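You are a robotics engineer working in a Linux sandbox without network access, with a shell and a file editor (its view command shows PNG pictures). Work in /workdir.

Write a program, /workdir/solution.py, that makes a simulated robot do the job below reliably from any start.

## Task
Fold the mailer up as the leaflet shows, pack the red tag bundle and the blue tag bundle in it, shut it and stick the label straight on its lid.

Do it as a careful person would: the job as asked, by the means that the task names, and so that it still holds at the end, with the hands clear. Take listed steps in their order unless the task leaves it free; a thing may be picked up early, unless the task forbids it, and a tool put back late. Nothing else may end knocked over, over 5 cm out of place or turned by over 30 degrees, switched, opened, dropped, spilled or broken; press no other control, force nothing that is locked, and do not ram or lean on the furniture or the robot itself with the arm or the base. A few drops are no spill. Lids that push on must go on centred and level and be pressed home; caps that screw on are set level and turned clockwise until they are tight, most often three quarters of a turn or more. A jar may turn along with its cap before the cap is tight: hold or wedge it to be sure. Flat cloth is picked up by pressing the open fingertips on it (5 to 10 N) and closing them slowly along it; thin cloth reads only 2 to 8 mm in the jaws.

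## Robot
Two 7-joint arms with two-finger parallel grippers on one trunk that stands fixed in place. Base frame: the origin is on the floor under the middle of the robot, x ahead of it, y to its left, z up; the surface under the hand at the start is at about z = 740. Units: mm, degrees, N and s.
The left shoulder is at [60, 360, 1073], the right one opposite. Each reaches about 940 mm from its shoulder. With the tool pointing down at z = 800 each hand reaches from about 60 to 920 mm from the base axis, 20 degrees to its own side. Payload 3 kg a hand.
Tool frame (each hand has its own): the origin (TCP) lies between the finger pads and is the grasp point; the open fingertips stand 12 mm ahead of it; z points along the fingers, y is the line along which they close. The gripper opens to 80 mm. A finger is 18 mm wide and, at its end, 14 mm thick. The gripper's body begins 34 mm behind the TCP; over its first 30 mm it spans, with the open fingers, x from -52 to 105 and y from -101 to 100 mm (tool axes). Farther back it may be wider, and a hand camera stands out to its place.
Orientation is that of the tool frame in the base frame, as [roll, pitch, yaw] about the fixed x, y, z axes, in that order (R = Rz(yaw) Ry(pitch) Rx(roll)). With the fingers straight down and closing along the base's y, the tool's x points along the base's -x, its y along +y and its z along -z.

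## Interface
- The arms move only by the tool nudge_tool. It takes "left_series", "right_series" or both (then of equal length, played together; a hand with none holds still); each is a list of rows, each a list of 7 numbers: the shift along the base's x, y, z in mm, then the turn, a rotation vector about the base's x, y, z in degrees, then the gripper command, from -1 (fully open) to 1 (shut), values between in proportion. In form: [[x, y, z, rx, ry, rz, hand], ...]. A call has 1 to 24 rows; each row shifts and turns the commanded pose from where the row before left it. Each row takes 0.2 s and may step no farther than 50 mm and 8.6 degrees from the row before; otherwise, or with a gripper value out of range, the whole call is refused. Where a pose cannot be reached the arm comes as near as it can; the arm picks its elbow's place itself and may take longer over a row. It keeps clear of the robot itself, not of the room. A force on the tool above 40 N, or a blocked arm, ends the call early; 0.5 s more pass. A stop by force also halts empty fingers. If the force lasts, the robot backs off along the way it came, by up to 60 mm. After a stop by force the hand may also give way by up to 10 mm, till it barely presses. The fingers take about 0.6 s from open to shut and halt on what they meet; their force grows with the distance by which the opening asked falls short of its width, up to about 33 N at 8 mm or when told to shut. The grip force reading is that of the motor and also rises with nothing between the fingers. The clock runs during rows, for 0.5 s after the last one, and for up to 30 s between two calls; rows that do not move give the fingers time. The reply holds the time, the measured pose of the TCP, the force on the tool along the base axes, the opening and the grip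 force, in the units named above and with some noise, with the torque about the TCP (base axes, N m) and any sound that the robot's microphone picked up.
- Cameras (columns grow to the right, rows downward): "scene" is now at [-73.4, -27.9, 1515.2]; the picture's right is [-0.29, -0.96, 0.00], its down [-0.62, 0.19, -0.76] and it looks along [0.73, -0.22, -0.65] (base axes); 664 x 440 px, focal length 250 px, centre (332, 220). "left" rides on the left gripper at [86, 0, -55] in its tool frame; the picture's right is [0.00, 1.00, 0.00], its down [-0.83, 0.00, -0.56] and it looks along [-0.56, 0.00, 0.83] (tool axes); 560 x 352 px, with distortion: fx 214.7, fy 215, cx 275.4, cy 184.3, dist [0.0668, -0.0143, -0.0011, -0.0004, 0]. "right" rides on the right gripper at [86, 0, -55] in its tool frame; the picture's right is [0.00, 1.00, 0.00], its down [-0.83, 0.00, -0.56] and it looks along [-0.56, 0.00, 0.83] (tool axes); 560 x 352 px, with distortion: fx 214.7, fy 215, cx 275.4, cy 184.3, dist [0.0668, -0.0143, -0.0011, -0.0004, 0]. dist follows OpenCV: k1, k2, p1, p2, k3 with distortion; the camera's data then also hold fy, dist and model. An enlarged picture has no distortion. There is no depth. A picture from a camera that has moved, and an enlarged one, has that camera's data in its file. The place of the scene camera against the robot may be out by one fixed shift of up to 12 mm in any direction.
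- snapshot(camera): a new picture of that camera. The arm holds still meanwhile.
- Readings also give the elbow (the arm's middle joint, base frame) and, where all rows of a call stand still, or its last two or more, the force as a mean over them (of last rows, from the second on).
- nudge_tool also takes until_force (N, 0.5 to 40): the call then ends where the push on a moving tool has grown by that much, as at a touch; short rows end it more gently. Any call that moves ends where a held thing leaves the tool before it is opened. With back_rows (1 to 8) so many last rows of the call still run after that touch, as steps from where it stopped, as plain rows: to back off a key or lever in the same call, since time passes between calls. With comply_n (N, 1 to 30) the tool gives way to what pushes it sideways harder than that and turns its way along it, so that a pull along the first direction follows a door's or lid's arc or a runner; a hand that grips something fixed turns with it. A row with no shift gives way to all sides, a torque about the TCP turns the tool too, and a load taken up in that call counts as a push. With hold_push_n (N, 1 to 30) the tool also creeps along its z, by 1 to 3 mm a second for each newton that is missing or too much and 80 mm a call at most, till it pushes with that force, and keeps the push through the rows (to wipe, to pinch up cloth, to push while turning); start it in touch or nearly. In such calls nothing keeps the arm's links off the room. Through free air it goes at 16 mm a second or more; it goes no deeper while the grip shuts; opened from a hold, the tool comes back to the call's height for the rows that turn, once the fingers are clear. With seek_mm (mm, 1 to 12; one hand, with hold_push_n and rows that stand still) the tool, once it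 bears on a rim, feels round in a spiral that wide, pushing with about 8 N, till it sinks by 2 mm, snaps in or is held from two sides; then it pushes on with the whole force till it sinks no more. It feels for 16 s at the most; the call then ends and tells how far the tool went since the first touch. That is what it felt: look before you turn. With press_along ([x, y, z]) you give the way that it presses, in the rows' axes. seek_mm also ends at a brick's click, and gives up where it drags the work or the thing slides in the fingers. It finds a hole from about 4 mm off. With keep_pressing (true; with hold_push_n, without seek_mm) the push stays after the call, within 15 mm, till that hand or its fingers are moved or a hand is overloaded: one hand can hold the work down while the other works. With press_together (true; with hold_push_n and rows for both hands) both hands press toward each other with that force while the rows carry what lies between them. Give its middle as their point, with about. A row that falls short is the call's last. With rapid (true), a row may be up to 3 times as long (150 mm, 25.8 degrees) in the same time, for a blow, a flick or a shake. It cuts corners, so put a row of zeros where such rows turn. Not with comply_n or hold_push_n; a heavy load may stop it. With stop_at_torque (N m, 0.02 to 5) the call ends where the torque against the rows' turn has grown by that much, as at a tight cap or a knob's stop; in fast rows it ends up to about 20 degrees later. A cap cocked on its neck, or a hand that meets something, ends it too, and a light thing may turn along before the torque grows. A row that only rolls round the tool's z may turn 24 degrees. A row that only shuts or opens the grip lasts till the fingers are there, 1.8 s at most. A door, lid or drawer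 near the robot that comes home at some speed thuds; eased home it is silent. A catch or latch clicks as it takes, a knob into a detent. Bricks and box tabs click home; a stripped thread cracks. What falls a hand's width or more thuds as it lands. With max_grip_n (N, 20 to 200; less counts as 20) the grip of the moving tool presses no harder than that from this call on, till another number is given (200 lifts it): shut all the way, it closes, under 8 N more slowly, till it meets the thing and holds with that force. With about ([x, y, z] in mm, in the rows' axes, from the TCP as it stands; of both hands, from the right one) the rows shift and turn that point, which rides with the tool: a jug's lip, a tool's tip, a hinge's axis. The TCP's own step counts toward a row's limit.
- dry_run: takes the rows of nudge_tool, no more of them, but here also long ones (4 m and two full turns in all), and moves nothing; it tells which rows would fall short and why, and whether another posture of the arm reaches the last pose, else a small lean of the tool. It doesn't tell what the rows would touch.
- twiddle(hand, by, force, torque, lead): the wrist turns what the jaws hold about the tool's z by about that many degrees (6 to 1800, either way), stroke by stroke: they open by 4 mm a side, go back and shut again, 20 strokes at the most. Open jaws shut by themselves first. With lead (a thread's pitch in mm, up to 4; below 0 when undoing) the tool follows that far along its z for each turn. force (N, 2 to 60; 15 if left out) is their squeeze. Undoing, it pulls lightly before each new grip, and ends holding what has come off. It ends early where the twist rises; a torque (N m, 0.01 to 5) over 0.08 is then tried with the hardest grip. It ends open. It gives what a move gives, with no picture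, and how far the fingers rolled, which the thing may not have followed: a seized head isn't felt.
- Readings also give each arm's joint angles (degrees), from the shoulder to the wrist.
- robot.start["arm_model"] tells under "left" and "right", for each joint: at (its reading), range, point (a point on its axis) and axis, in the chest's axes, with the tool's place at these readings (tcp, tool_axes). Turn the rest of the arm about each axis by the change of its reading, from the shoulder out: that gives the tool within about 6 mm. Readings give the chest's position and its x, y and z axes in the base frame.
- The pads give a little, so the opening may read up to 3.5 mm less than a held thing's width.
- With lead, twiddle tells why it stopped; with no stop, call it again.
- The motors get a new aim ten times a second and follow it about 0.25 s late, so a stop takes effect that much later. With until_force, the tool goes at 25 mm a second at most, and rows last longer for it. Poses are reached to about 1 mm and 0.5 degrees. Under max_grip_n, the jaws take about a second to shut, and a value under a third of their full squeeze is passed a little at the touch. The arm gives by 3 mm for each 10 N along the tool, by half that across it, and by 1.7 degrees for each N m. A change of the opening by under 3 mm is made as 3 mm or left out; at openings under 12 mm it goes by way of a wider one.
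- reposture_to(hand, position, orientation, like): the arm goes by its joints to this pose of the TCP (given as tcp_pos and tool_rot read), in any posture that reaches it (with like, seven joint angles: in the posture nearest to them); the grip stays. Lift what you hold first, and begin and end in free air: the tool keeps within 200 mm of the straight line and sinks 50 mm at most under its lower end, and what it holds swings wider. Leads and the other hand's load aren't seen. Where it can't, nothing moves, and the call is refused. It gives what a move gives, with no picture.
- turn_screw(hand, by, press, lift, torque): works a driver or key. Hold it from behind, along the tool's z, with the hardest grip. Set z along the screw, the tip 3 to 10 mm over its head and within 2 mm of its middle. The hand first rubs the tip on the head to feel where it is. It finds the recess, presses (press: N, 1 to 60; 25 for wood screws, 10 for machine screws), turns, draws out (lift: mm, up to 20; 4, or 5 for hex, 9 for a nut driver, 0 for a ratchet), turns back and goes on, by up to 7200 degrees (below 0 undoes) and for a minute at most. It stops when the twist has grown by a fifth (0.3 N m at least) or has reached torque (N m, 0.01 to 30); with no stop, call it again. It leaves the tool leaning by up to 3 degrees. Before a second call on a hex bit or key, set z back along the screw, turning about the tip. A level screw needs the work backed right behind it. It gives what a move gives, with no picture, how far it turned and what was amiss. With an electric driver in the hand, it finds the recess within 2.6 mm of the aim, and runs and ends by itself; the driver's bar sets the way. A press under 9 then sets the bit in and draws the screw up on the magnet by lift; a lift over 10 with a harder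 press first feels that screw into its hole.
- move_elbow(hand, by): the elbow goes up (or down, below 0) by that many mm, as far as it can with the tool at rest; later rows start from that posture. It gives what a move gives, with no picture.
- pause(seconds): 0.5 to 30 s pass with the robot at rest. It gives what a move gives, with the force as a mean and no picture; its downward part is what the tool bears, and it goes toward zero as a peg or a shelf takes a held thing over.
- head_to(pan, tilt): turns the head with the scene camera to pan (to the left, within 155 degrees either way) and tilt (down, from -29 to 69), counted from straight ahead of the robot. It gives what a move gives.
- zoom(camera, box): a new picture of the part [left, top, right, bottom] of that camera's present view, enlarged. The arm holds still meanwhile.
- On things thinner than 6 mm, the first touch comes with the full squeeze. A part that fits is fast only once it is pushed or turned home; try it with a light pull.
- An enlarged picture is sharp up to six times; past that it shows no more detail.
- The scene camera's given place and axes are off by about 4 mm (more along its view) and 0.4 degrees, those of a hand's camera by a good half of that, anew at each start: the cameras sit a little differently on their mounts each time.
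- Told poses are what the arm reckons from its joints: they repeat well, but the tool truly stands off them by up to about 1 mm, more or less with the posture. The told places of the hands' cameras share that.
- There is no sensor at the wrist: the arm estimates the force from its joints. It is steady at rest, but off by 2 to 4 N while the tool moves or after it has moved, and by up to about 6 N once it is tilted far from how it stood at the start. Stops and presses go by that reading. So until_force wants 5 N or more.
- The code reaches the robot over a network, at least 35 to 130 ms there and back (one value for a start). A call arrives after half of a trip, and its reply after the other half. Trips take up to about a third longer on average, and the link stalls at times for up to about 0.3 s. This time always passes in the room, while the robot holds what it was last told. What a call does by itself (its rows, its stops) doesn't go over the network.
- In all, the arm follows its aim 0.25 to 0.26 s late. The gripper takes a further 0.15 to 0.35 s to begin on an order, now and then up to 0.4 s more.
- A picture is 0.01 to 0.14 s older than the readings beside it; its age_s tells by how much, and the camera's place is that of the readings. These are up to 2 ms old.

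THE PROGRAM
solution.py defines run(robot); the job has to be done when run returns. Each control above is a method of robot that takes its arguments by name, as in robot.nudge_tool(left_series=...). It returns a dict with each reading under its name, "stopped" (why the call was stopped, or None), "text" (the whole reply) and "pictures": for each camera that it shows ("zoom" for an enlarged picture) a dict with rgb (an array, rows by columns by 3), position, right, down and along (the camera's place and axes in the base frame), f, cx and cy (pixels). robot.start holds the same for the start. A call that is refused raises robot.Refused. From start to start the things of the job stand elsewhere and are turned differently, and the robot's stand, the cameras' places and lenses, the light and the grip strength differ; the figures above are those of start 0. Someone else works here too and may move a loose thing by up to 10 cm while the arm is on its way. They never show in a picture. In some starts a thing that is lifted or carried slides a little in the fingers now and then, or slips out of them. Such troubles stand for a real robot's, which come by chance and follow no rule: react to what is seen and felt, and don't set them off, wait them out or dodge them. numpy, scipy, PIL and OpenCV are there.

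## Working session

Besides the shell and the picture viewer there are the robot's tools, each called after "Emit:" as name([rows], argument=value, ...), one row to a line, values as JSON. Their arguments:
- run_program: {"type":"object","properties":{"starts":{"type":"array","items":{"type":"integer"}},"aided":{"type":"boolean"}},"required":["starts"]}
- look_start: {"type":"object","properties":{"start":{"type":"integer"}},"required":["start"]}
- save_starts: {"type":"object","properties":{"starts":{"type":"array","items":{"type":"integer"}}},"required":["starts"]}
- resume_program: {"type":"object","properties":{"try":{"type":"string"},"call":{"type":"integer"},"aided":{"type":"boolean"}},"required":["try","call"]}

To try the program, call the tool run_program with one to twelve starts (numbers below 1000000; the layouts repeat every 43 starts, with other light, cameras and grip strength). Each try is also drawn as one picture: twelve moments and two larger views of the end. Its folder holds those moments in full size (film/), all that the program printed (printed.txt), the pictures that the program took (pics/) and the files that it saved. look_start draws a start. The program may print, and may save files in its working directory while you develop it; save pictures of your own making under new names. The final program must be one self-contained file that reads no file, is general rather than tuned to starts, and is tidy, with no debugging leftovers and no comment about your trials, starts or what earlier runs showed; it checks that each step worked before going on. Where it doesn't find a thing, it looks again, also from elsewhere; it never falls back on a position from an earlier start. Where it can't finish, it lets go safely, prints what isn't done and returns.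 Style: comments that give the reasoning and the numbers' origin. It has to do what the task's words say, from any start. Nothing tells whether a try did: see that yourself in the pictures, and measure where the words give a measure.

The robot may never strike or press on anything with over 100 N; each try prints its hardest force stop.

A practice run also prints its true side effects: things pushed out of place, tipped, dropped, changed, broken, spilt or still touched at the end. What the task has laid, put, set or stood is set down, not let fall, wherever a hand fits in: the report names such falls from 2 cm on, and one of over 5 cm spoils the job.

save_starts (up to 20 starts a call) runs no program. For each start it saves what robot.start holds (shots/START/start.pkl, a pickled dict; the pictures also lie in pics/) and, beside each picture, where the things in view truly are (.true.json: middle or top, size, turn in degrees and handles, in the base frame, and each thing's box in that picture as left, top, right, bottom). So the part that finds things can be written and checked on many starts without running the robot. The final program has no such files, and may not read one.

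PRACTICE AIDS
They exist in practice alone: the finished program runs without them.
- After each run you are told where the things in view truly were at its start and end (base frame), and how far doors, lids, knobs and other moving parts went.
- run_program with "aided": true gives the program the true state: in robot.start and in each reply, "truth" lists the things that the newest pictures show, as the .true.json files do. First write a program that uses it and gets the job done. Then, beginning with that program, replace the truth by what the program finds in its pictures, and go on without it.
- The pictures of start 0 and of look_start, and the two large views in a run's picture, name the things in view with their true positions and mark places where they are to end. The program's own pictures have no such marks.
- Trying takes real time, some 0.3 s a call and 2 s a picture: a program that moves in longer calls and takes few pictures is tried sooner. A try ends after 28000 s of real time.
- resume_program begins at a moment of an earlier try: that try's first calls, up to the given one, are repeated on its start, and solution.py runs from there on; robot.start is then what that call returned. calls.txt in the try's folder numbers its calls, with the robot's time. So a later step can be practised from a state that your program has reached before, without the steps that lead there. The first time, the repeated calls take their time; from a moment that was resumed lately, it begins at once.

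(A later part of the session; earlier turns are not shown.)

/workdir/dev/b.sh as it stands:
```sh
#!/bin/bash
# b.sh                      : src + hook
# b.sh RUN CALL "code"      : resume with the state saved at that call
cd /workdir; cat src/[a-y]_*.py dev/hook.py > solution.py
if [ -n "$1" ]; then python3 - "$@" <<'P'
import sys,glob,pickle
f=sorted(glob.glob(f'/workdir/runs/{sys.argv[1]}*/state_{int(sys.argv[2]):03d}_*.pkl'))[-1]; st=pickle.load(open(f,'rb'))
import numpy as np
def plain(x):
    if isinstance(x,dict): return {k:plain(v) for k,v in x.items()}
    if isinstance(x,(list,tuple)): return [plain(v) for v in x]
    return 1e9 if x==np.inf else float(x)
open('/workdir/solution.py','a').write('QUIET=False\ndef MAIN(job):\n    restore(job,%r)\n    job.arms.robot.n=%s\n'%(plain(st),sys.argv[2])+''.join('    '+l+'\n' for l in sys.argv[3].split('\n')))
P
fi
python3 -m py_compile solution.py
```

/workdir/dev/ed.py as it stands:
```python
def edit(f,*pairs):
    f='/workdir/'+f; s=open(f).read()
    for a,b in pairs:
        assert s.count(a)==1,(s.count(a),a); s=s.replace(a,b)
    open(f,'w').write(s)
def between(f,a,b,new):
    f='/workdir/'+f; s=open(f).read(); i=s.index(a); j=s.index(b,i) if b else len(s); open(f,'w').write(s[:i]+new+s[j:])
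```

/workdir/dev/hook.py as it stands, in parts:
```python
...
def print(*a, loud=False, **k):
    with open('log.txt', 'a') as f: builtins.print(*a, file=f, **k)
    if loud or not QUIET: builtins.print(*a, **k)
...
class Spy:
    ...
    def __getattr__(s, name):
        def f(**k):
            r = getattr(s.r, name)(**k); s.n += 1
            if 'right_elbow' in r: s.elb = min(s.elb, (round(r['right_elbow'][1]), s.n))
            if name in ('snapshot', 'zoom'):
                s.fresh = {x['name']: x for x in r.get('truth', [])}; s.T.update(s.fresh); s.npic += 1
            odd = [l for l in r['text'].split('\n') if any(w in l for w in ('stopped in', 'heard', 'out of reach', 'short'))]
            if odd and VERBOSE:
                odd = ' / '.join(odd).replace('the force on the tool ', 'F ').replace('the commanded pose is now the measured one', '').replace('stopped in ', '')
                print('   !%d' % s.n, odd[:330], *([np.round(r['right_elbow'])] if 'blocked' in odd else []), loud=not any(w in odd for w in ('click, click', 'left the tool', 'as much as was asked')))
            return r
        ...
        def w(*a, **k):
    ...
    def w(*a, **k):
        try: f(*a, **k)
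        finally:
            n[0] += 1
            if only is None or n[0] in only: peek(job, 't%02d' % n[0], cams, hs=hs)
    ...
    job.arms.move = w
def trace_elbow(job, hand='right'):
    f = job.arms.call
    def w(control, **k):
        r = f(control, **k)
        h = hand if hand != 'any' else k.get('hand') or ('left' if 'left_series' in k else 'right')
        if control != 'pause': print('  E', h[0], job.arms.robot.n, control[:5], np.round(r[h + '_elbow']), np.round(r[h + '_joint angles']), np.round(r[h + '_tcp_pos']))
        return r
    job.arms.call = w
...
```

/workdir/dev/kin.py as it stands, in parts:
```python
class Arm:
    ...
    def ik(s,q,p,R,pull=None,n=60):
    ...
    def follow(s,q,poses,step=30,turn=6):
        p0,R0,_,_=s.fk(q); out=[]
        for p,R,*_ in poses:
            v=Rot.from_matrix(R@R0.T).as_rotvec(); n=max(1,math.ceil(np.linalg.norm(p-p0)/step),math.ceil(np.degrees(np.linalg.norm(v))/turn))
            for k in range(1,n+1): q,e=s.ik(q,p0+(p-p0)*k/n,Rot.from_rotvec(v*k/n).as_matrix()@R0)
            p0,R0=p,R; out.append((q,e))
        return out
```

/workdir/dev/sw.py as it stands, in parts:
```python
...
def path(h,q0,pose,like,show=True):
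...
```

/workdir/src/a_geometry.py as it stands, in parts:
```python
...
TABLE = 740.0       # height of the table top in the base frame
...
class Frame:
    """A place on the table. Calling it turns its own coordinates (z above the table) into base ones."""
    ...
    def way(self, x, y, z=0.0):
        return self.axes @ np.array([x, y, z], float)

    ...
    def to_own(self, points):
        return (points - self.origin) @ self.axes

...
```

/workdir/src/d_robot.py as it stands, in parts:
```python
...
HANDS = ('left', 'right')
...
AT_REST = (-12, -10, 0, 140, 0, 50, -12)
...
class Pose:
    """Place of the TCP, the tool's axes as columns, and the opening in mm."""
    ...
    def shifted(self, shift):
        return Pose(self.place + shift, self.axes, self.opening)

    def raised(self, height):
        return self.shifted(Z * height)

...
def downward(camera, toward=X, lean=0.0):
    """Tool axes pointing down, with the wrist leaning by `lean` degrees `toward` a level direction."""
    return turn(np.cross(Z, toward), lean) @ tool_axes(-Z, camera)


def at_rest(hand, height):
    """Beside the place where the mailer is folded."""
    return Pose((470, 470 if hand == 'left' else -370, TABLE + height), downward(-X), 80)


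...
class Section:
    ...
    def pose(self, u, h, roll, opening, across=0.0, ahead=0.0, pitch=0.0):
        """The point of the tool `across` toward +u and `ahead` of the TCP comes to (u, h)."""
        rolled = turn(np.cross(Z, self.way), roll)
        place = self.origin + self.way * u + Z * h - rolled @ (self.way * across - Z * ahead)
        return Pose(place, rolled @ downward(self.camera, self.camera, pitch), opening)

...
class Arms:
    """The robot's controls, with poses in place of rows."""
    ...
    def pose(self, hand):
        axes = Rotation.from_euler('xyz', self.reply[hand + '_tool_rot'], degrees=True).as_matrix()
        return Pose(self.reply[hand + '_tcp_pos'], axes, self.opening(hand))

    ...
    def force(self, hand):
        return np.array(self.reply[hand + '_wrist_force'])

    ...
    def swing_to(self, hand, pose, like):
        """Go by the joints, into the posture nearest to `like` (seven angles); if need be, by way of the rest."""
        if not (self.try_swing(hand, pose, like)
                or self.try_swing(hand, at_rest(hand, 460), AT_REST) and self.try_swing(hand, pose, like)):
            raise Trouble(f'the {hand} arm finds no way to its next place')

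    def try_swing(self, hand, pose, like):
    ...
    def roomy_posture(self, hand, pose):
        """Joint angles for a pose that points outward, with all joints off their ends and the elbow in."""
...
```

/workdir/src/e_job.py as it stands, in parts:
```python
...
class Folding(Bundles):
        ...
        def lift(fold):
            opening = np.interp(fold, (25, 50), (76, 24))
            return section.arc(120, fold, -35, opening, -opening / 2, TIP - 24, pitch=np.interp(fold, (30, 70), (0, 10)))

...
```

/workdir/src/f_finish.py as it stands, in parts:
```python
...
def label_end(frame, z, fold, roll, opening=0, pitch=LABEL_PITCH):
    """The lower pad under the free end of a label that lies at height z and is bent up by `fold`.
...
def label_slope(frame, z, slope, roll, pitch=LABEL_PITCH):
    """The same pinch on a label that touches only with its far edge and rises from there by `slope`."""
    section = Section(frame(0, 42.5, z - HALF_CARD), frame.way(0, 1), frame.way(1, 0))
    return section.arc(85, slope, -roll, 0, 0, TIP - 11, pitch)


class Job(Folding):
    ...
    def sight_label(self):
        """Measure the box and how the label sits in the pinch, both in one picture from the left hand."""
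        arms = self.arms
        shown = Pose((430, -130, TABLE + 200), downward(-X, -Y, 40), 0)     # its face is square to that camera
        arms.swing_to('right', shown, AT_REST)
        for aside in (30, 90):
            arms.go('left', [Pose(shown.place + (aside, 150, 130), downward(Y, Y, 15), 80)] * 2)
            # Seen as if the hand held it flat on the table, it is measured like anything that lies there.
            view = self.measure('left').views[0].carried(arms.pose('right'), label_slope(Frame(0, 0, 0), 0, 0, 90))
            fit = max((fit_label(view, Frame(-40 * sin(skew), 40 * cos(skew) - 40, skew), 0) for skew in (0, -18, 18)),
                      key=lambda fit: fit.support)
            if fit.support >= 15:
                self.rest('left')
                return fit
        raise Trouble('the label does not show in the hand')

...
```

Emit:
resume_program(try="runs/162_start49", call=279, aided=true)

```text
start 49: the program ran to its end; ended at 729 s after 94 calls; force stops 3, the hardest at 44 N; side effects: order label is still touched; picture: runs/170_start49/film.png
truly, at the start (base frame, mm): mailer middle [514.0, -87.0, 741.0], turned 114.0 degrees; red tag bundle middle [412.0, 218.0, 748.0], turned 177.0 degrees; mailer inside top [510.0, -89.0, 743.0], turned 114.0 degrees; blue tag bundle middle [592.0, 102.0, 748.0], turned 129.0 degrees; label middle [405.0, -515.0, 815.0], turned -73.0 degrees; label feeder middle [444.0, -503.0, 777.0], turned -73.0 degrees; mailer right wall top middle [453.0, 49.0, 741.0], turned to 0.0 degrees (shut 90.0, open 0.0); mailer right inner wall middle [440.0, 77.0, 741.0], turned to 0.0 degrees (shut 90.0, open 0.0); mailer left inner wall middle [588.0, -251.0, 741.0], turned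 to 0.0 degrees (shut 90.0, open 0.0); mailer left back ear middle [485.0, -219.0, 741.0], turned to 0.0 degrees (shut 90.0, open 0.0); mailer right outer wall middle [466.0, 20.0, 741.0], turned to -0.0 degrees (shut 90.0, open 0.0); mailer right front ear middle [544.0, 45.0, 741.0], turned to -0.0 degrees (shut 90.0, open 0.0); mailer left wall top middle [575.0, -223.0, 741.0], turned to 0.0 degrees (shut 90.0, open 0.0); mailer left lid wing middle [405.0, -243.0, 741.0], turned to 0.0 degrees (shut 90.0, open 0.0); mailer left outer wall middle [562.0, -194.0, 741.0], turned to -0.0 degrees (shut 90.0, open 0.0); mailer right back ear middle [396.0, -21.0, 741.0], turned to 0.0 degrees (shut 90.0, open 0.0)
truly, at the end (base frame, mm): label middle [399.0, -516.0, 868.0], turned -73.0 degrees; label feeder middle [444.0, -503.0, 777.0], turned -73.0 degrees; hole punch middle [480.0, 570.0, 770.0], turned -90.0 degrees; hole punch middle [435.0, 570.0, 770.0], turned -90.0 degrees; hole punch middle [525.0, 570.0, 770.0], turned -90.0 degrees; stripper plate middle [490.0, 475.0, 756.0], turned 0.0 degrees; stop pin middle [570.0, 570.0, 788.0], turned -90.0 degrees; head plate middle [490.0, 397.0, 758.0], turned 0.0 degrees; plate rest middle [490.0, 436.0, 746.0], turned -90.0 degrees; punch block middle [525.0, 570.0, 762.0], turned -90.0 degrees; stop pin middle [615.0, 570.0, 788.0], turned -90.0 degrees; punch base middle [526.0, 775.0, 801.0], turned -90.0 degrees; mailer right wall top middle [503.0, -133.0, 799.0], turned to 86.4 degrees (shut 90.0, open 0.0); mailer right outer wall middle [502.0, -136.0, 770.0], turned to 89.5 degrees (shut 90.0, open 0.0)
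truly, parts that move: mailer right wall top turns from 90 (shut) to 0 (open) degrees: 0 at the start, -1.3 to 98.9 on the way, 86.4 at the end; mailer right inner wall turns from 90 (shut) to 0 (open) degrees: 0 at the start, -1 to 108.5 on the way, 92.9 at the end; mailer left inner wall turns from 90 (shut) to 0 (open) degrees: 0 at the start, -1.3 to 99.4 on the way, 88.5 at the end; mailer left back ear turns from 90 (shut) to 0 (open) degrees: 0 at the start, -1.2 to 128.8 on the way, 89.5 at the end; mailer right outer wall turns from 90 (shut) to 0 (open) degrees: -0 at the start, -5.3 to 90.4 on the way, 89.5 at the end; mailer right front ear turns from 90 (shut) to 0 (open) degrees: -0 at the start, -72.9 to 147.9 on the way, 89.5 at the end; mailer left wall top turns from 90 (shut) to 0 (open) degrees: 0 at the start, -1.7 to 99.3 on the way, 90.8 at the end; mailer left lid wing turns from 90 (shut) to 0 (open) degrees: 0 at the start, -1.3 to 156.5 on the way, 88.9 at the end
  285 take_bundle r -0.4,0.8,0.3 w38.9
  288 measure r err -0.4,0.8,-0.2 n342 b0.00  | LBE=90 LFE=90 LIW=88 LLW=88 LOW=90 LWT=91
  294 measure r err -1.5,1.6,0.1 n205 b0.00  | BW=91 FW=90 LBE=90 LFE=90 LIW=88 LLW=88 LOW=90 LWT=91 L=-12 RFE=90 RWT=87
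  296 measure l err 0.6,0.8,0.5 n113 b0.00  | FW=90 LFE=90 LIW=88 LWT=91 L=-12 RBE=90 RFE=90 RIW=92 RLW=87 ROW=90 RWT=87
301 pack r
  303 measure l err 1.3,1.3,0.2 n203 b0.00  | BW=91 FW=90 LIW=88 LLW=88 LOW=90 LWT=91 L=-12 RIW=92 RLW=87 RWT=87 TF=58
  310 take_bundle b 0.1,0.6,0.4 w38.9
  313 measure r err -0.7,1.0,0.2 n301 b0.00  | LBE=90 LFE=90 LIW=88 LOW=90 LWT=91
  316 measure r err -1.0,1.4,0.1 n238 b0.00  | FW=90 LBE=90 LFE=90 LIW=88 LLW=88 LOW=90 LWT=91 L=-12 RFE=90 RIW=92 RWT=87
  318 measure l err 0.2,0.4,-0.1 n122 b0.00  | FW=90 LBE=90 LFE=90 LIW=88 LLW=88 LOW=90 LWT=91 L=-12 RFE=90 RIW=92 RWT=87
323 pack b
  325 measure l err 1.1,0.9,0.2 n236 b0.00  | BW=91 FW=90 LIW=88 LLW=88 LOW=90 LWT=91 L=-12 RIW=92 RLW=87 RWT=87 TF=58
325 fill
  329 measure r err 0.5,0.8,0.1 n209 b0.00 RW~87 LW~90 L~-14 | BW=91 FW=90 LIW=88 LLW=88 LOW=90 LWT=91 L=-12 RIW=92 RLW=87 RWT=87 TF=58
332 carry_box
  334 measure r err -0.5,1.3,0.7 n251 b0.00 RW~87 LW~89 L~-15 | BW=91 FW=90 LIW=88 LLW=88 LWT=91 L=-12 RIW=93 RLW=87 ROW=90 RWT=86 TF=58
335 put_back
335 set_wings
  338 unmoved r True
339 anchor
   !343 row 4 (left hand): F passed its limit at 40 N (the readings are from after the stop); 
352 shut 90
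  356 find_label 1.1,0.1,-0.5
364 take_label q [ -72.  -24.   55.  165. -154.   18.   46.]
TROUBLE 364 the right arm finds no way to its next place [('go_on', 1797), ('stick_label', 1627), ('bring_label', 1613), ('sight_label', 1596), ('swing_to', 642)]
left [-467.2 -243.2  290.1] [-0.9 -1.2  0.7] 75.9 [-18. -18.   2. 145.   1.  53. -16.]
right [493.9  21.  166.5] [ 2.  -2.7  2.1] 0.3 [ -72.  -24.   55.  165. -154.   18.   46.]
RIW=93 RLW=89 ROW=90 RWT=86
ROW=90 RWT=86
ROW=90 RWT=86
```

View /workdir/runs/169_start12/p_sight.png

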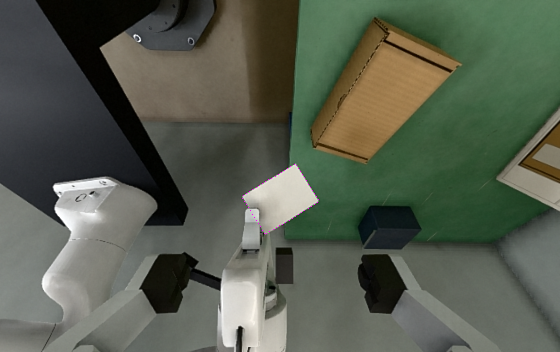

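```bash
cd /workdir; cat dev/sw.py dev/kin.py | head -120; tail -12 runs/170_start49/calls.txt | cut -c1-200; python3 - <<'E'
import sys; sys.path.insert(0,'dev')
from ed import *
edit('dev/hook.py',("            r = getattr(s.r, name)(**k); s.n += 1\n","            try: r = getattr(s.r, name)(**k); s.n += 1\n            except s.Refused as e: print('   refused', s.n, str(e)[:260]); raise\n"))
E
```

```text
import sys,pickle,glob
exec(open('/workdir/dev/fake.py').read())
exec(''.join(open(f).read() for f in sorted(glob.glob('/workdir/src/[a-y]_*.py'))))
np.set_printoptions(precision=1, suppress=True, linewidth=160)
def path(h,q0,pose,like,show=True):
    A=ARM[h]; like=np.array(like,float); q,e=A.ik(like,pose.place,pose.axes,pull=like,n=300); q0=np.array(q0,float)
    p0=A.fk(q0)[0]; d=pose.place-p0; off=sink=0
    for t in np.linspace(0,1,21):
        p=A.fk(q0+(q-q0)*t)[0]; s=np.clip((p-p0)@d/(d@d+1e-9),0,1)
        off=max(off,np.linalg.norm(p-p0-d*s)); sink=max(sink,min(p0[2],pose.place[2])-p[2])
    if show: print('goal q',q.round(),'e %.1f off %.0f sink %.0f'%(e,off,sink))
    return q,off,sink
class Arm:
    def __init__(s,m):
        s.at=np.array(m['at']); s.lim=np.array(m['range']); s.pt=np.array(m['point'])+[0,0,1073]; s.ax=np.array(m['axis']); s.ax/=np.linalg.norm(s.ax,axis=1)[:,None]
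        s.tcp=np.array(m['tcp'])+[0,0,1073]; s.R0=np.array(m['tool_axes']).T
    def fk(s,q):
        R=np.eye(3); t=np.zeros(3); P=[]; A=[]
        for p,a,d in zip(s.pt,s.ax,np.radians(q-s.at)):
            P.append(R@p+t); A.append(R@a)
            K=np.array([[0,-a[2],a[1]],[a[2],0,-a[0]],[-a[1],a[0],0]]); Q=np.eye(3)+np.sin(d)*K+(1-np.cos(d))*K@K
            t=t+R@(p-Q@p); R=R@Q
        return R@s.tcp+t,R@s.R0,np.array(P),np.array(A)
    def ik(s,q,p,R,pull=None,n=60):
        q=np.array(q,float)
        for _ in range(n):
            p0,R0,P,A=s.fk(q); e=np.r_[(p-p0)/300,Rot.from_matrix(R@R0.T).as_rotvec()]
            J=np.vstack([np.cross(A,p0-P).T/300,A.T]); Ji=J.T@np.linalg.inv(J@J.T+1e-4*np.eye(6))
            dq=Ji@e
            if pull is not None: dq+=(np.eye(7)-Ji@J)@np.radians(pull-q)*.3
            dq*=min(1,.2/max(abs(dq).max(),1e-9)); q=np.clip(q+np.degrees(dq),*s.lim.T)
            if abs(dq).max()<2e-4: break
        return q,np.linalg.norm(e)*300
    def follow(s,q,poses,step=30,turn=6):
        p0,R0,_,_=s.fk(q); out=[]
        for p,R,*_ in poses:
            v=Rot.from_matrix(R@R0.T).as_rotvec(); n=max(1,math.ceil(np.linalg.norm(p-p0)/step),math.ceil(np.degrees(np.linalg.norm(v))/turn))
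            for k in range(1,n+1): q,e=s.ik(q,p0+(p-p0)*k/n,Rot.from_rotvec(v*k/n).as_matrix()@R0)
            p0,R0=p,R; out.append((q,e))
        return out
356 711.5 s reposture_to
357 716.0 s reposture_to
358 716.1 s snapshot
359 717.3 s nudge_tool
360 720.7 s nudge_tool
361 723.5 s nudge_tool
362 726.5 s nudge_tool
363 727.8 s nudge_tool
364 727.9 s snapshot
365 728.3 s snapshot
366 728.5 s snapshot
367 728.7 s snapshot
```

```bash
cd /workdir; cat dev/fake.py | head -40; cat > dev/t2.py <<'E'
exec(open('/workdir/dev/sw.py').read())
labs=pickle.load(open('/workdir/dev/labels.pkl','rb')); lay=pickle.load(open('/workdir/dev/lay3.pkl','rb'))
st=pickle.load(open(glob.glob('/workdir/runs/170_start49/state_364*')[0],'rb'))
a=Arms.__new__(Arms); a.model=st['model']; a.reply={'chest position':[0,0,1073]}
A=ARM['right']; out={}
for k,(x,y,yaw) in labs.items():
    L=Frame(x,y,yaw); lift=lambda f,o: label_end(L,75,f,30,o)
    outside=lift(-15,60).shifted(L.way(0,-25)); like=a.roomy_posture('right',outside.raised(35))
    p=outside.raised(55); q,e=A.ik(like,p.place,p.axes,pull=like,n=300)
    end=label_slope(L,75,50,30).shifted(L.way(0,-15,25))
    res=A.follow(q,[(w.place,w.axes) for w in (outside,lift(60,60),lift(60,0),end)]); q1=res[-1][0]; out[k]=(q1,end)
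    edge=lay[k][0] if not isinstance(lay[k],dict) else lay[k]['edge']
    shown=Pose((np.clip(edge+70,430,560),-130,TABLE+200),downward(-X,-Y,40),0)
    r=[path('right',q1,w,AT_REST,False)[1:] for w in (shown,shown.raised(90),at_rest('right',460))]
    print(k,(x,y,yaw),q1.round(),np.round(r).tolist())
pickle.dump({k:(q,(e.place,e.axes)) for k,(q,e) in out.items()},open('/workdir/dev/peel.pkl','wb'))
E
python3 dev/t2.py
```

```text
"""Kinematic stand-in for the robot and clearance models, for offline design."""
import sys; sys.path.insert(0,'/workdir/dev')
from util import start
import numpy as np, math
from scipy.spatial.transform import Rotation as Rot
exec(open('/workdir/dev/kin.py').read())
ST=start(9); ARM={h:Arm(ST['arm_model'][h]) for h in('left','right')}
def spheres(h,q,w):
    p,R,P,A=ARM[h].fk(q); x,y,z=R.T; out=[]
    def seg(a,b,r,name):
        n=max(2,int(np.linalg.norm(b-a)/22)+1)
        out.extend((*(a+(b-a)*t),r,name) for t in np.linspace(0,1,n))
    seg(P[1]-[0,0,333],P[1],75,0); seg(P[1],P[2],68,1); seg(P[3]-A[3]*55,P[3]+A[3]*55,60,2); seg(P[4]-A[4]*384*np.sign(A[4]@(P[4]-P[3])),P[4],62,3)
    seg(P[4]-A[5]*50,P[4]+A[5]*50,52,4); seg(p-z*245,p-z*135,52,5)
    seg(p-z*68-y*72,p-z*68+y*72,38,6); seg(p-z*66-x*25,p-z*66+x*88,27,7)
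    for s in(1,-1): seg(p+z*3+s*y*(w/2+7),p-z*30+s*y*(w/2+12),11,8)
    return np.array(out)
PART='base upper elbow fore wrist flange hand cam finger'.split()
def gap(ql,wl,qr,wr):
    a,b=spheres('left',ql,wl),spheres('right',qr,wr)
    d=np.linalg.norm(a[:,None,:3]-b[None,:,:3],axis=2)-a[:,3,None]-b[None,:,3]; i,j=np.unravel_index(d.argmin(),d.shape)
    return d.min(),PART[int(a[i,4])]+'/'+PART[int(b[j,4])]
def margin(h,q):
    lim=ARM[h].lim; m=np.minimum(q-lim[:,0],lim[:,1]-q); m=np.r_[m,abs(q[5])+5]; return m.min(),m.argmin()+1
import os; VERB=os.environ.get('V')
class Refused(Exception): pass
class Fake:
    Refused=Refused
    def __init__(s,q=None):
        s.q={h:np.array(q[h] if q else ST[h+'_joint angles'],float) for h in ARM}; s.w={h:80. for h in ARM}; s.reset()
        s.start=dict(s.reply(),arm_model=ST['arm_model'],pictures={})
    def reset(s): s.log=dict(gap=(999,''),left=(999,0),right=(999,0),err=0,low=999,wall=999)
    def watch(s):
        L=s.log; L['gap']=min(L['gap'],gap(s.q['left'],s.w['left'],s.q['right'],s.w['right']))
        for h in ARM:
            L[h]=min(L[h],margin(h,s.q[h])); c=spheres(h,s.q[h],s.w[h]); L['wall']=min(L['wall'],(c[:,1]-c[:,3]).min()+570); c=c[(c[:,4]>0)&(c[:,4]<6)]; L['low']=min(L['low'],(c[:,2]-c[:,3]).min()-740)
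    def report(s,tag):
        L=s.log; print('%-10s gap %4.0f %-13s L %3.0f@%d R %3.0f@%d low %3.0f wall %3.0f e%.0f'%(tag,*L['gap'],*L['left'],*L['right'],L['low'],L['wall'],L['err']),*[str(s.q[h].round().astype(int).tolist()).replace(' ','') for h in ARM if VERB]) if VERB or L['gap'][0]<60 or min(L['left'][0],L['right'][0])<20 or L['wall']<20 or L['err']>1 or L['low']<15 else 0; s.reset()
    def reply(s):
        r=dict(stopped=None,text='time_s',truth=[])
0 (594, -340, -71) [ -18.    8.   27.  143. -100.   43.   -1.] [[55.0, 16.0], [47.0, 0.0], [87.0, 0.0]]
1 (648, -492, -115) [-12.  23.  14. 119. -69.  64.  -4.] [[45.0, 24.0], [45.0, 0.0], [38.0, 0.0]]
2 (677, -467, -72) [  -8.   18.   -0.  127. -109.   30.   -5.] [[17.0, 0.0], [13.0, 0.0], [104.0, 0.0]]
3 (659, -448, -98) [ -7.  19.  10. 125. -79.  54.  -6.] [[40.0, 18.0], [37.0, 0.0], [55.0, 0.0]]
4 (657, -557, -91) [ -43.   22.   31.  126. -100.   47.   -9.] [[41.0, 23.0], [37.0, 0.0], [71.0, 0.0]]
5 (613, -294, -110) [ -9.  26.  35. 119. -64.  80.   5.] [[64.0, 26.0], [72.0, 2.0], [37.0, 0.0]]
6 (405, -515, -73) [ -75.  -25.   59.  165. -155.   17.   50.] [[78.0, 0.0], [94.0, 0.0], [143.0, 0.0]]
7 (555, -459, -71) [ -11.    2.    1.  148. -120.   32.    7.] [[23.0, 3.0], [15.0, 0.0], [110.0, 0.0]]
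8 (498, -342, -102) [-30.   4.  50. 148. -67.  63.   6.] [[76.0, 27.0], [64.0, 3.0], [41.0, 0.0]]
9 (728, -439, -119) [ -5.  36.  14.  97. -63.  76.  -8.] [[39.0, 22.0], [40.0, 0.0], [37.0, 0.0]]
10 (638, -460, -109) [ -8.  20.  12. 124. -71.  61.  -4.] [[49.0, 23.0], [47.0, 0.0], [42.0, 0.0]]
11 (686, -556, -75) [ -42.   23.   25.  122. -115.   33.  -11.] [[24.0, 5.0], [17.0, 0.0], [98.0, 0.0]]
12 (730, -439, -91) [ -5.  27.   7. 114. -82.  50. -13.] [[41.0, 20.0], [37.0, 0.0], [65.0, 0.0]]
13 (753, -452, -121) [ -3.  41.  11.  90. -60.  77. -11.] [[41.0, 26.0], [42.0, 1.0], [41.0, 0.0]]
14 (474, -522, -96) [-12.  -5.  -0. 158. -99.  42.   5.] [[32.0, 15.0], [26.0, 0.0], [76.0, 0.0]]
15 (668, -434, -115) [-10.  27.  18. 114. -66.  71.  -3.] [[37.0, 19.0], [38.0, 0.0], [36.0, 0.0]]
16 (579, -456, -55) [ -11.    6.   -2.  142. -146.   22.   18.] [[24.0, 0.0], [40.0, 0.0], [143.0, 0.0]]
17 (795, -522, -74) [ -23.   35.   13.  102. -100.   32.  -22.] [[20.0, 2.0], [14.0, 0.0], [97.0, 0.0]]
18 (539, -425, -73) [  -9.   -0.    5.  152. -112.   35.    5.] [[32.0, 9.0], [21.0, 0.0], [99.0, 0.0]]
19 (675, -418, -94) [ -9.  21.  14. 123. -81.  54.  -7.] [[42.0, 18.0], [40.0, 0.0], [59.0, 0.0]]
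20 (637, -421, -64) [  -1.   12.   -5.  135. -119.   28.    3.] [[20.0, 0.0], [17.0, 0.0], [115.0, 0.0]]
21 (560, -412, -80) [-14.   3.  15. 148. -99.  42.   2.] [[44.0, 14.0], [33.0, 0.0], [82.0, 0.0]]
22 (590, -419, -106) [-14.  14.  23. 134. -73.  62.   0.] [[54.0, 22.0], [51.0, 0.0], [44.0, 0.0]]
23 (595, -436, -70) [  -1.    7.   -5.  142. -115.   32.    4.] [[26.0, 6.0], [17.0, 0.0], [105.0, 0.0]]
24 (559, -483, -64) [ -31.    4.   16.  146. -136.   27.   11.] [[18.0, 0.0], [32.0, 0.0], [131.0, 0.0]]
25 (591, -361, -103) [-19.  16.  35. 132. -72.  67.   2.] [[76.0, 29.0], [68.0, 5.0], [46.0, 0.0]]
26 (488, -504, -115) [-39.   2.  37. 149. -73.  57.   4.] [[50.0, 24.0], [44.0, 0.0], [42.0, 0.0]]
27 (439, -499, -62) [  31.  -24.  -62.  166. -148.   35.   -1.] [[22.0, 0.0], [36.0, 0.0], [158.0, 0.0]]
28 (506, -463, -108) [-18.   2.  20. 149. -74.  56.   3.] [[51.0, 22.0], [43.0, 0.0], [44.0, 0.0]]
29 (725, -357, -51) [  -2.   23.   -0.  118. -121.   21.   -4.] [[16.0, 0.0], [32.0, 0.0], [135.0, 0.0]]
30 (497, -407, -81) [ -0.  -5.   3. 158. -98.  42.   5.] [[44.0, 15.0], [30.0, 0.0], [77.0, 0.0]]
31 (608, -415, -101) [-13.  15.  21. 133. -76.  59.  -1.] [[55.0, 22.0], [52.0, 0.0], [50.0, 0.0]]
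32 (772, -404, -94) [ -8.  34.  16. 102. -78.  59. -15.] [[37.0, 20.0], [37.0, 0.0], [60.0, 0.0]]
33 (650, -345, -120) [ -9.  31.  29. 109. -61.  84.   4.] [[47.0, 22.0], [57.0, 0.0], [30.0, 0.0]]
34 (650, -268, -83) [-19.  24.  41. 125. -85.  65.  -4.] [[72.0, 32.0], [79.0, 4.0], [67.0, 0.0]]
35 (618, -477, -61) [ -18.   11.    4.  135. -134.   24.    8.] [[19.0, 0.0], [33.0, 0.0], [133.0, 0.0]]
36 (563, -539, -69) [ -61.    8.   40.  143. -135.   28.    6.] [[24.0, 4.0], [24.0, 0.0], [125.0, 0.0]]
37 (598, -354, -58) [ -10.    7.   12.  143. -120.   31.    4.] [[31.0, 5.0], [22.0, 0.0], [114.0, 0.0]]
38 (624, -447, -115) [-10.  20.  17. 123. -67.  67.  -1.] [[42.0, 20.0], [42.0, 0.0], [36.0, 0.0]]
39 (515, -558, -86) [ -62.    2.   41.  150. -116.   34.    5.] [[27.0, 10.0], [23.0, 0.0], [102.0, 0.0]]
40 (606, -386, -109) [-16.  19.  29. 128. -69.  69.   2.] [[57.0, 24.0], [58.0, 0.0], [40.0, 0.0]]
41 (595, -363, -110) [-17.  20.  34. 128. -67.  73.   4.] [[63.0, 25.0], [65.0, 1.0], [39.0, 0.0]]
42 (420, -399, -106) [ 16.  -9.  -0. 162. -67.  59.   8.] [[64.0, 23.0], [52.0, 1.0], [29.0, 0.0]]
```

```bash
cd /workdir; sed -i 's/shown = Pose((430, -130, TABLE + 200), downward(-X, -Y, 40), 0)     # its face is square to that camera/# Its face is square to that camera, with the table behind it.\n        shown = Pose((max(430, self.edge + 70), -130, TABLE + 200), downward(-X, -Y, 40), 0)/' src/f_finish.py; dev/b.sh 170_start49 364 "try: job.stick_label()
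except Trouble as e:
    print(e); trace_elbow(job)
    a=job.arms; a.go('right', a.aim['right'].shifted(np.array([40,60,40]))); job.stick_label()
job.smooth_label(); summary(job)"
```

```text
(no output)
```

Emit:
resume_program(try="runs/170_start49", call=364, aided=true)

```text
start 49: the program ran to its end; ended at 730 s after 16 calls; force stops 1, the hardest at 40 N; side effects: order label is still touched; picture: runs/171_start49/film.png
truly, at the start (base frame, mm): mailer middle [514.0, -87.0, 741.0], turned 114.0 degrees; red tag bundle middle [412.0, 218.0, 748.0], turned 177.0 degrees; mailer inside top [510.0, -89.0, 743.0], turned 114.0 degrees; blue tag bundle middle [592.0, 102.0, 748.0], turned 129.0 degrees; label middle [405.0, -515.0, 815.0], turned -73.0 degrees; label feeder middle [444.0, -503.0, 777.0], turned -73.0 degrees; mailer right wall top middle [453.0, 49.0, 741.0], turned to 0.0 degrees (shut 90.0, open 0.0); mailer right inner wall middle [440.0, 77.0, 741.0], turned to 0.0 degrees (shut 90.0, open 0.0); mailer left inner wall middle [588.0, -251.0, 741.0], turned to 0.0 degrees (shut 90.0, open 0.0); mailer left back ear middle [485.0, -219.0, 741.0], turned to 0.0 degrees (shut 90.0, open 0.0); mailer right outer wall middle [466.0, 20.0, 741.0], turned to -0.0 degrees (shut 90.0, open 0.0); mailer right front ear middle [544.0, 45.0, 741.0], turned to -0.0 degrees (shut 90.0, open 0.0); mailer left wall top middle [575.0, -223.0, 741.0], turned to 0.0 degrees (shut 90.0, open 0.0); mailer left lid wing middle [405.0, -243.0, 741.0], turned to 0.0 degrees (shut 90.0, open 0.0); mailer left outer wall middle [562.0, -194.0, 741.0], turned to -0.0 degrees (shut 90.0, open 0.0); mailer right back ear middle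 [396.0, -21.0, 741.0], turned to 0.0 degrees (shut 90.0, open 0.0)
truly, at the end (base frame, mm): label middle [435.0, -458.0, 915.0], turned -73.0 degrees; label feeder middle [444.0, -503.0, 777.0], turned -73.0 degrees; hole punch middle [480.0, 570.0, 770.0], turned -90.0 degrees; hole punch middle [435.0, 570.0, 770.0], turned -90.0 degrees; hole punch middle [525.0, 570.0, 770.0], turned -90.0 degrees; stripper plate middle [490.0, 475.0, 756.0], turned 0.0 degrees; stop pin middle [570.0, 570.0, 788.0], turned -90.0 degrees; head plate middle [490.0, 397.0, 758.0], turned 0.0 degrees; plate rest middle [490.0, 436.0, 746.0], turned -90.0 degrees; punch block middle [525.0, 570.0, 762.0], turned -90.0 degrees; stop pin middle [615.0, 570.0, 788.0], turned -90.0 degrees; mailer right wall top middle [503.0, -133.0, 799.0], turned to 86.4 degrees (shut 90.0, open 0.0); mailer right outer wall middle [502.0, -136.0, 770.0], turned to 89.5 degrees (shut 90.0, open 0.0); punch base middle [526.0, 775.0, 801.0], turned -90.0 degrees
truly, parts that move: mailer right wall top turns from 90 (shut) to 0 (open) degrees: 0 at the start, 0 to 88.5 on the way, 86.4 at the end; mailer right inner wall turns from 90 (shut) to 0 (open) degrees: 0 at the start, 0 to 92.9 on the way, 92.9 at the end; mailer left inner wall turns from 90 (shut) to 0 (open) degrees: 0 at the start, 0 to 88.5 on the way, 88.5 at the end; mailer left back ear turns from 90 (shut) to 0 (open) degrees: 0 at the start, 0 to 89.5 on the way, 89.5 at the end; mailer right outer wall turns from 90 (shut) to 0 (open) degrees: -0 at the start, -0 to 89.7 on the way, 89.5 at the end; mailer right front ear turns from 90 (shut) to 0 (open) degrees: -0 at the start, -0 to 89.5 on the way, 89.5 at the end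; mailer left wall top turns from 90 (shut) to 0 (open) degrees: 0 at the start, 0 to 90.8 on the way, 90.8 at the end; mailer left lid wing turns from 90 (shut) to 0 (open) degrees: 0 at the start, 0 to 88.9 on the way, 88.9 at the end
   refused 364 it found no way there; nothing moved
   refused 364 it found no way there; nothing moved
   refused 364 it found no way there; nothing moved
   refused 364 it found no way there; nothing moved
   refused 364 it found no way there; nothing moved
   refused 364 it found no way there; nothing moved
the right arm finds no way to its next place
  E r 365 nudge [  75. -182. 1346.] [ -71.  -38.   63.  159. -137.    2.   42.] [ 419. -463.  946.]
   refused 365 it found no way there; nothing moved
   refused 365 it found no way there; nothing moved
   refused 365 it found no way there; nothing moved
   refused 365 it found no way there; nothing moved
   refused 365 it found no way there; nothing moved
   refused 365 it found no way there; nothing moved
TROUBLE 365 the right arm finds no way to its next place [('stick_label', 1628), ('bring_label', 1614), ('sight_label', 1597), ('swing_to', 642)]
left [-467.4 -243.4  290. ] [-0.3 -1.5  1.3] 75.9 [-18. -18.   2. 145.   1.  53. -16.]
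right [423.5  37.3 206.1] [ 0.8 -2.2  0.3] 0.3 [ -71.  -38.   63.  159. -137.    2.   42.]
RFE=90 RIW=93 RLW=89 ROW=90 RWT=86
ROW=90 RWT=86
ROW=90 RWT=86
```

```bash
cd /workdir; dev/b.sh 170_start49 364 "a=job.arms; trace_elbow(job)
def tr(tag,pose,like):
    try: a.call('reposture_to',hand='right',position=pose.place.tolist(),orientation=Rotation.from_matrix(pose.axes).as_euler('xyz',degrees=True).tolist(),like=list(map(float,like))); a.sync('right'); print(tag,'ok'); return True
    except a.robot.Refused as e: print(tag,'no'); return False
p=a.pose('right'); q=a.reply['right_joint angles']; print(a.reply['right_elbow'])
tr('null',p,q)
shown = Pose((430, -130, TABLE + 200), downward(-X, -Y, 40), 0)
if tr('rest290',at_rest('right',290),AT_REST): tr('back',p,q)
if tr('rest200',at_rest('right',200),AT_REST): tr('back',p,q)
if tr('elbow',p,(0,-10,-10,165,-130,25,10)): tr('shown',shown,AT_REST)
"; sed -i 's/^    $//' solution.py
```

```text
(no output)
```

Emit:
resume_program(try="runs/170_start49", call=364, aided=true)

```text
start 49: the program ran to its end; ended at 756 s after 7 calls; force stops 0; side effects: order label is still touched; picture: runs/172_start49/film.png
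truly, at the start (base frame, mm): mailer middle [514.0, -87.0, 741.0], turned 114.0 degrees; red tag bundle middle [412.0, 218.0, 748.0], turned 177.0 degrees; mailer inside top [510.0, -89.0, 743.0], turned 114.0 degrees; blue tag bundle middle [592.0, 102.0, 748.0], turned 129.0 degrees; label middle [405.0, -515.0, 815.0], turned -73.0 degrees; label feeder middle [444.0, -503.0, 777.0], turned -73.0 degrees; mailer right wall top middle [453.0, 49.0, 741.0], turned to 0.0 degrees (shut 90.0, open 0.0); mailer right inner wall middle [440.0, 77.0, 741.0], turned to 0.0 degrees (shut 90.0, open 0.0); mailer left inner wall middle [588.0, -251.0, 741.0], turned to 0.0 degrees (shut 90.0, open 0.0); mailer left back ear middle [485.0, -219.0, 741.0], turned to 0.0 degrees (shut 90.0, open 0.0); mailer right outer wall middle [466.0, 20.0, 741.0], turned to -0.0 degrees (shut 90.0, open 0.0); mailer right front ear middle [544.0, 45.0, 741.0], turned to -0.0 degrees (shut 90.0, open 0.0); mailer left wall top middle [575.0, -223.0, 741.0], turned to 0.0 degrees (shut 90.0, open 0.0); mailer left lid wing middle [405.0, -243.0, 741.0], turned to 0.0 degrees (shut 90.0, open 0.0); mailer left outer wall middle [562.0, -194.0, 741.0], turned to -0.0 degrees (shut 90.0, open 0.0); mailer right back ear middle [396.0, -21.0, 741.0], turned to 0.0 degrees (shut 90.0, open 0.0)
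truly, at the end (base frame, mm): label middle [455.0, -116.0, 919.0], turned 148.0 degrees; mailer right wall top middle [503.0, -133.0, 799.0], turned to 86.4 degrees (shut 90.0, open 0.0); mailer right lid wing middle [507.0, -126.0, 775.0], turned to 88.9 degrees (shut 90.0, open 0.0); mailer right outer wall middle [502.0, -136.0, 770.0], turned to 89.5 degrees (shut 90.0, open 0.0); mailer right inner wall middle [505.0, -129.0, 771.0], turned to 92.9 degrees (shut 90.0, open 0.0); mailer lid middle [533.0, -53.0, 796.0], turned to 91.5 degrees (shut 90.0, open 0.0); mailer front wall middle [482.0, -34.0, 770.0], turned to 89.4 degrees (shut 90.0, open 0.0); mailer tuck flap middle [485.0, -35.0, 769.0], turned to 88.1 degrees (shut 90.0, open 0.0); mailer back wall middle [583.0, -72.0, 770.0], turned to 91.0 degrees (shut 90.0, open 0.0); mailer left wall top middle [562.0, 27.0, 798.0], turned to 90.8 degrees (shut 90.0, open 0.0); mailer left lid wing middle [560.0, 19.0, 775.0], turned to 88.9 degrees (shut 90.0, open 0.0); mailer left inner wall middle [561.0, 23.0, 770.0], turned to 88.5 degrees (shut 90.0, open 0.0); hole punch middle [480.0, 570.0, 770.0], turned -90.0 degrees; mailer left outer wall middle [563.0, 30.0, 770.0], turned to 89.5 degrees (shut 90.0, open 0.0); hole punch middle [435.0, 570.0, 770.0], turned -90.0 degrees; hole punch middle [525.0, 570.0, 770.0], turned -90.0 degrees
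truly, parts that move: mailer right wall top turns from 90 (shut) to 0 (open) degrees: 0 at the start, 0 to 86.4 on the way, 86.4 at the end; mailer right inner wall turns from 90 (shut) to 0 (open) degrees: 0 at the start, 0 to 92.9 on the way, 92.9 at the end; mailer left inner wall turns from 90 (shut) to 0 (open) degrees: 0 at the start, 0 to 88.5 on the way, 88.5 at the end; mailer left back ear turns from 90 (shut) to 0 (open) degrees: 0 at the start, 0 to 0 on the way, 0 at the end; mailer right outer wall turns from 90 (shut) to 0 (open) degrees: -0 at the start, -0 to 89.5 on the way, 89.5 at the end; mailer right front ear turns from 90 (shut) to 0 (open) degrees: -0 at the start, -0 to -0 on the way, -0 at the end; mailer left wall top turns from 90 (shut) to 0 (open) degrees: 0 at the start, 0 to 90.8 on the way, 90.8 at the end; mailer left lid wing turns from 90 (shut) to 0 (open) degrees: 0 at the start, 0 to 88.9 on the way, 88.9 at the end
[97.0, -262.9, 1383.0]
  E r 365 repos [  94. -269. 1385.] [ -69.  -22.   51.  165. -152.   19.   43.] [ 379. -523.  906.]
null ok
  E r 366 repos [  25. -354. 1398.] [ -4. -21.   3. 147.   1.  54.  -2.] [ 470. -370. 1030.]
rest290 ok
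  E r 367 repos [  91. -276. 1387.] [ -67.  -22.   48.  166. -151.   19.   40.] [ 379. -523.  906.]
back ok
  E r 368 repos [  81. -352. 1399.] [ -9. -11.   8. 153.   2.  38.  -3.] [ 470. -370.  940.]
rest200 ok
  E r 369 repos [  92. -276. 1387.] [ -67.  -22.   48.  166. -152.   19.   41.] [ 379. -522.  906.]
back ok
  E r 370 repos [  35. -383. 1398.] [  -9.  -18.  -19.  170. -141.   30.   12.] [ 379. -523.  906.]
elbow ok
  E r 371 repos [ 101. -360. 1397.] [ 45.  -9. -20. 153.  67.  36. -32.] [ 430. -130.  940.]
shown ok
```

```bash
cd /workdir; python3 - <<'E'
import sys; sys.path.insert(0,'dev')
from ed import *
edit('src/d_robot.py',
("""        if not (self.try_swing(hand, pose, like)
                or self.try_swing(hand, at_rest(hand, 460), AT_REST) and self.try_swing(hand, pose, like)):
""","""        if not (self.try_swing(hand, pose, like) or any(
                self.try_swing(hand, at_rest(hand, height), AT_REST) and self.try_swing(hand, pose, like)
                for height in (290, 460))):
"""))
edit('dev/hook.py',("def trace_elbow(","""def trace_rows(job, n=3):
    arms = job.arms; f = arms.call
    def w(control, **k):
        if control != 'nudge_tool': return f(control, **k)
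        keys = [x for x in k if x.endswith('_series')]
        for i in range(0, len(k[keys[0]]), n):
            r = f(control, **{**k, **{x: k[x][i:i + n] for x in keys}})
            print(' R', arms.robot.n, i, *['%s %s F%s' % (h[0], job.box.to_own(arms.pose(h).place).round(), (arms.force(h) @ job.box.axes).round()) for h in HANDS])
            if r['stopped']: break
        return r
    arms.call = w
def trace_elbow("""))
E
dev/b.sh 170_start49 339 "trace_rows(job,3); print(np.round(job.arms.reply['left_joint angles'])); trace(job,('scene','left'),'',only=(2,3)); job.lower_lid()"
```

```text
(no output)
```

Emit:
resume_program(try="runs/170_start49", call=339, aided=true)

```text
start 49: the program ran to its end; ended at 707 s after 31 calls; force stops 0; side effects: order box left side is still touched; order box left roll is still touched; picture: runs/173_start49/film.png
truly, at the start (base frame, mm): mailer middle [514.0, -87.0, 741.0], turned 114.0 degrees; red tag bundle middle [412.0, 218.0, 748.0], turned 177.0 degrees; mailer inside top [510.0, -89.0, 743.0], turned 114.0 degrees; blue tag bundle middle [592.0, 102.0, 748.0], turned 129.0 degrees; label middle [405.0, -515.0, 815.0], turned -73.0 degrees; label feeder middle [444.0, -503.0, 777.0], turned -73.0 degrees; mailer right wall top middle [453.0, 49.0, 741.0], turned to 0.0 degrees (shut 90.0, open 0.0); mailer right inner wall middle [440.0, 77.0, 741.0], turned to 0.0 degrees (shut 90.0, open 0.0); mailer left inner wall middle [588.0, -251.0, 741.0], turned to 0.0 degrees (shut 90.0, open 0.0); mailer left back ear middle [485.0, -219.0, 741.0], turned to 0.0 degrees (shut 90.0, open 0.0); mailer right outer wall middle [466.0, 20.0, 741.0], turned to -0.0 degrees (shut 90.0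, open 0.0); mailer right front ear middle [544.0, 45.0, 741.0], turned to -0.0 degrees (shut 90.0, open 0.0); mailer left wall top middle [575.0, -223.0, 741.0], turned to 0.0 degrees (shut 90.0, open 0.0); mailer left lid wing middle [405.0, -243.0, 741.0], turned to 0.0 degrees (shut 90.0, open 0.0); mailer left outer wall middle [562.0, -194.0, 741.0], turned to -0.0 degrees (shut 90.0, open 0.0); mailer right back ear middle [396.0, -21.0, 741.0], turned to 0.0 degrees (shut 90.0, open 0.0)
truly, at the end (base frame, mm): mailer middle [534.0, -53.0, 741.0], turned -110.0 degrees; red tag bundle middle [528.0, -85.0, 752.0], turned 159.0 degrees; mailer inside top [538.0, -55.0, 743.0], turned -110.0 degrees; blue tag bundle middle [548.0, -32.0, 751.0], turned 160.0 degrees; label middle [405.0, -515.0, 815.0], turned -73.0 degrees; mailer left wall top middle [563.0, 27.0, 798.0], turned to 90.7 degrees (shut 90.0, open 0.0); mailer left outer wall middle [564.0, 30.0, 770.0], turned to 89.5 degrees (shut 90.0, open 0.0); mailer left lid wing middle [561.0, 19.0, 776.0], turned to 88.9 degrees (shut 90.0, open 0.0); mailer lid middle [534.0, -53.0, 796.0], turned to 91.5 degrees (shut 90.0, open 0.0); mailer left inner wall middle [562.0, 23.0, 770.0], turned to 88.5 degrees (shut 90.0, open 0.0); mailer tuck flap middle [486.0, -36.0, 769.0], turned to 88.0 degrees (shut 90.0, open 0.0); mailer front wall middle [483.0, -35.0, 770.0], turned to 89.6 degrees (shut 90.0, open 0.0); mailer back wall middle [584.0, -71.0, 770.0], turned to 90.9 degrees (shut 90.0, open 0.0); mailer right wall top middle [505.0, -133.0, 799.0], turned to 86.4 degrees (shut 90.0, open 0.0); mailer right lid wing middle [508.0, -126.0, 775.0], turned to 88.9 degrees (shut 90.0, open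 0.0); mailer right inner wall middle [506.0, -130.0, 771.0], turned to 92.9 degrees (shut 90.0, open 0.0)
truly, parts that move: mailer right wall top turns from 90 (shut) to 0 (open) degrees: 0 at the start, 0 to 88.5 on the way, 86.4 at the end; mailer right inner wall turns from 90 (shut) to 0 (open) degrees: 0 at the start, 0 to 92.9 on the way, 92.9 at the end; mailer left inner wall turns from 90 (shut) to 0 (open) degrees: 0 at the start, 0 to 88.5 on the way, 88.5 at the end; mailer left back ear turns from 90 (shut) to 0 (open) degrees: 0 at the start, 0 to 89.8 on the way, 89.5 at the end; mailer right outer wall turns from 90 (shut) to 0 (open) degrees: -0 at the start, -0 to 89.7 on the way, 89.5 at the end; mailer right front ear turns from 90 (shut) to 0 (open) degrees: -0 at the start, -0 to 89.5 on the way, 89.5 at the end; mailer left wall top turns from 90 (shut) to 0 (open) degrees: 0 at the start, 0 to 90.8 on the way, 90.7 at the end; mailer left lid wing turns from 90 (shut) to 0 (open) degrees: 0 at the start, 0 to 88.9 on the way, 88.9 at the end
[ -10.   41.   37.  117.   30.   31. -115.]
 R 341 0 l [-98.   1.  68.] F[ 2. -1. 19.] r [ -0.  56. 171.] F[1. 2. 1.]
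 R 342 3 l [-97.   1.  68.] F[ 2. -2. 19.] r [  0.  32. 177.] F[-0.  2.  1.]
 R 343 6 l [-97.   1.  68.] F[ 2. -1. 19.] r [ -0.   7. 177.] F[0. 3. 2.]
 R 344 9 l [-97.   1.  68.] F[ 2. -2. 20.] r [  0. -16. 172.] F[ 2.  3. -0.]
 R 345 12 l [-97.   1.  68.] F[ 2. -2. 20.] r [ -0. -37. 160.] F[0. 3. 2.]
 R 346 15 l [-97.   1.  68.] F[ 2. -2. 20.] r [  0. -50. 149.] F[-0.  3.  4.]
 R 347 0 l [-98.   2.  67.] F[ 3.  1. 16.] r [  0. -15. 128.] F[-1.  2.  3.]
  > t02 
       FW=90 LBE=90 LFE=90 LIW=88 LLW=88 LOW=90 LWT=91 L=44 RLW=88 RWT=86 TF=58 @1.5,-1.2,-1.3 t0
 R 351 0 l [-98.   2.  67.] F[ 2.  1. 16.] r [ -0. -18. 124.] F[-0.  0.  4.]
 R 352 3 l [-98.   2.  67.] F[ 3.  1. 16.] r [  1. -19. 120.] F[ 1. -1.  4.]
 R 353 6 l [-98.   2.  67.] F[ 3.  1. 15.] r [  0. -21. 115.] F[ 2. -0.  4.]
 R 354 9 l [-98.   2.  67.] F[ 2.  1. 15.] r [ -0. -19. 111.] F[ 1. -0.  5.]
   !355 row 1 (right hand): the held thing left the tool; 
 R 355 12 l [-98.   1.  67.] F[2. 0. 5.] r [ -0. -18. 111.] F[2. 1. 4.]
 R 356 0 l [-96.   1.  67.] F[ 1.  1. 17.] r [ -0. -18. 109.] F[1. 2. 4.]
  > t03 
       FW=90 LBE=90 LFE=90 LIW=88 LLW=89 LOW=90 LWT=91 L=53 RLW=88 RWT=86 TF=120 @2.1,0.1,-1.3 t0
   !359 row 3 (right hand): the held thing left the tool; 
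 R 359 0 l [-97.   1.  67.] F[2. 1. 6.] r [ -0. -23. 102.] F[-0.  1.  4.]
   !360 row 3 (right hand): the held thing left the tool; 
 R 360 0 l [-97.   1.  67.] F[2. 1. 4.] r [  0. -25.  99.] F[-0.  1.  3.]
 R 361 0 l [-96.   1.  67.] F[ 2.  1. 18.] r [ -0. -24. 100.] F[4. 0. 6.]
 R 362 3 l [-97.   1.  67.] F[ 2.  2. 16.] r [ -0. -28.  90.] F[ 1. -1.  6.]
 R 363 6 l [-97.   1.  67.] F[ 2.  2. 17.] r [ -0. -28.  90.] F[ 1. -1.  6.]
 R 364 0 l [-97.   1.  66.] F[ 2. -0. 17.] r [ -0. -34.  93.] F[1. 2. 4.]
 R 365 3 l [-97.   1.  66.] F[ 2. -0. 17.] r [ -0. -29.  99.] F[1. 2. 3.]
 R 366 6 l [-97.   1.  66.] F[ 3.  1. 16.] r [ -0. -28.  88.] F[ 1. -0.  4.]
 R 367 9 l [-97.   1.  66.] F[ 2.  1. 16.] r [ -0. -20.  78.] F[-1.  2.  3.]
 R 368 12 l [-97.   1.  66.] F[ 2.  0. 16.] r [ -0. -21.  71.] F[0. 2. 5.]
 R 369 15 l [-97.   1.  66.] F[ 2.  1. 16.] r [ -0. -21.  71.] F[ 2. -1.  9.]
 R 370 0 l [-97.   1.  66.] F[ 2.  1. 16.] r [  0. -20.  88.] F[0. 2. 2.]
```

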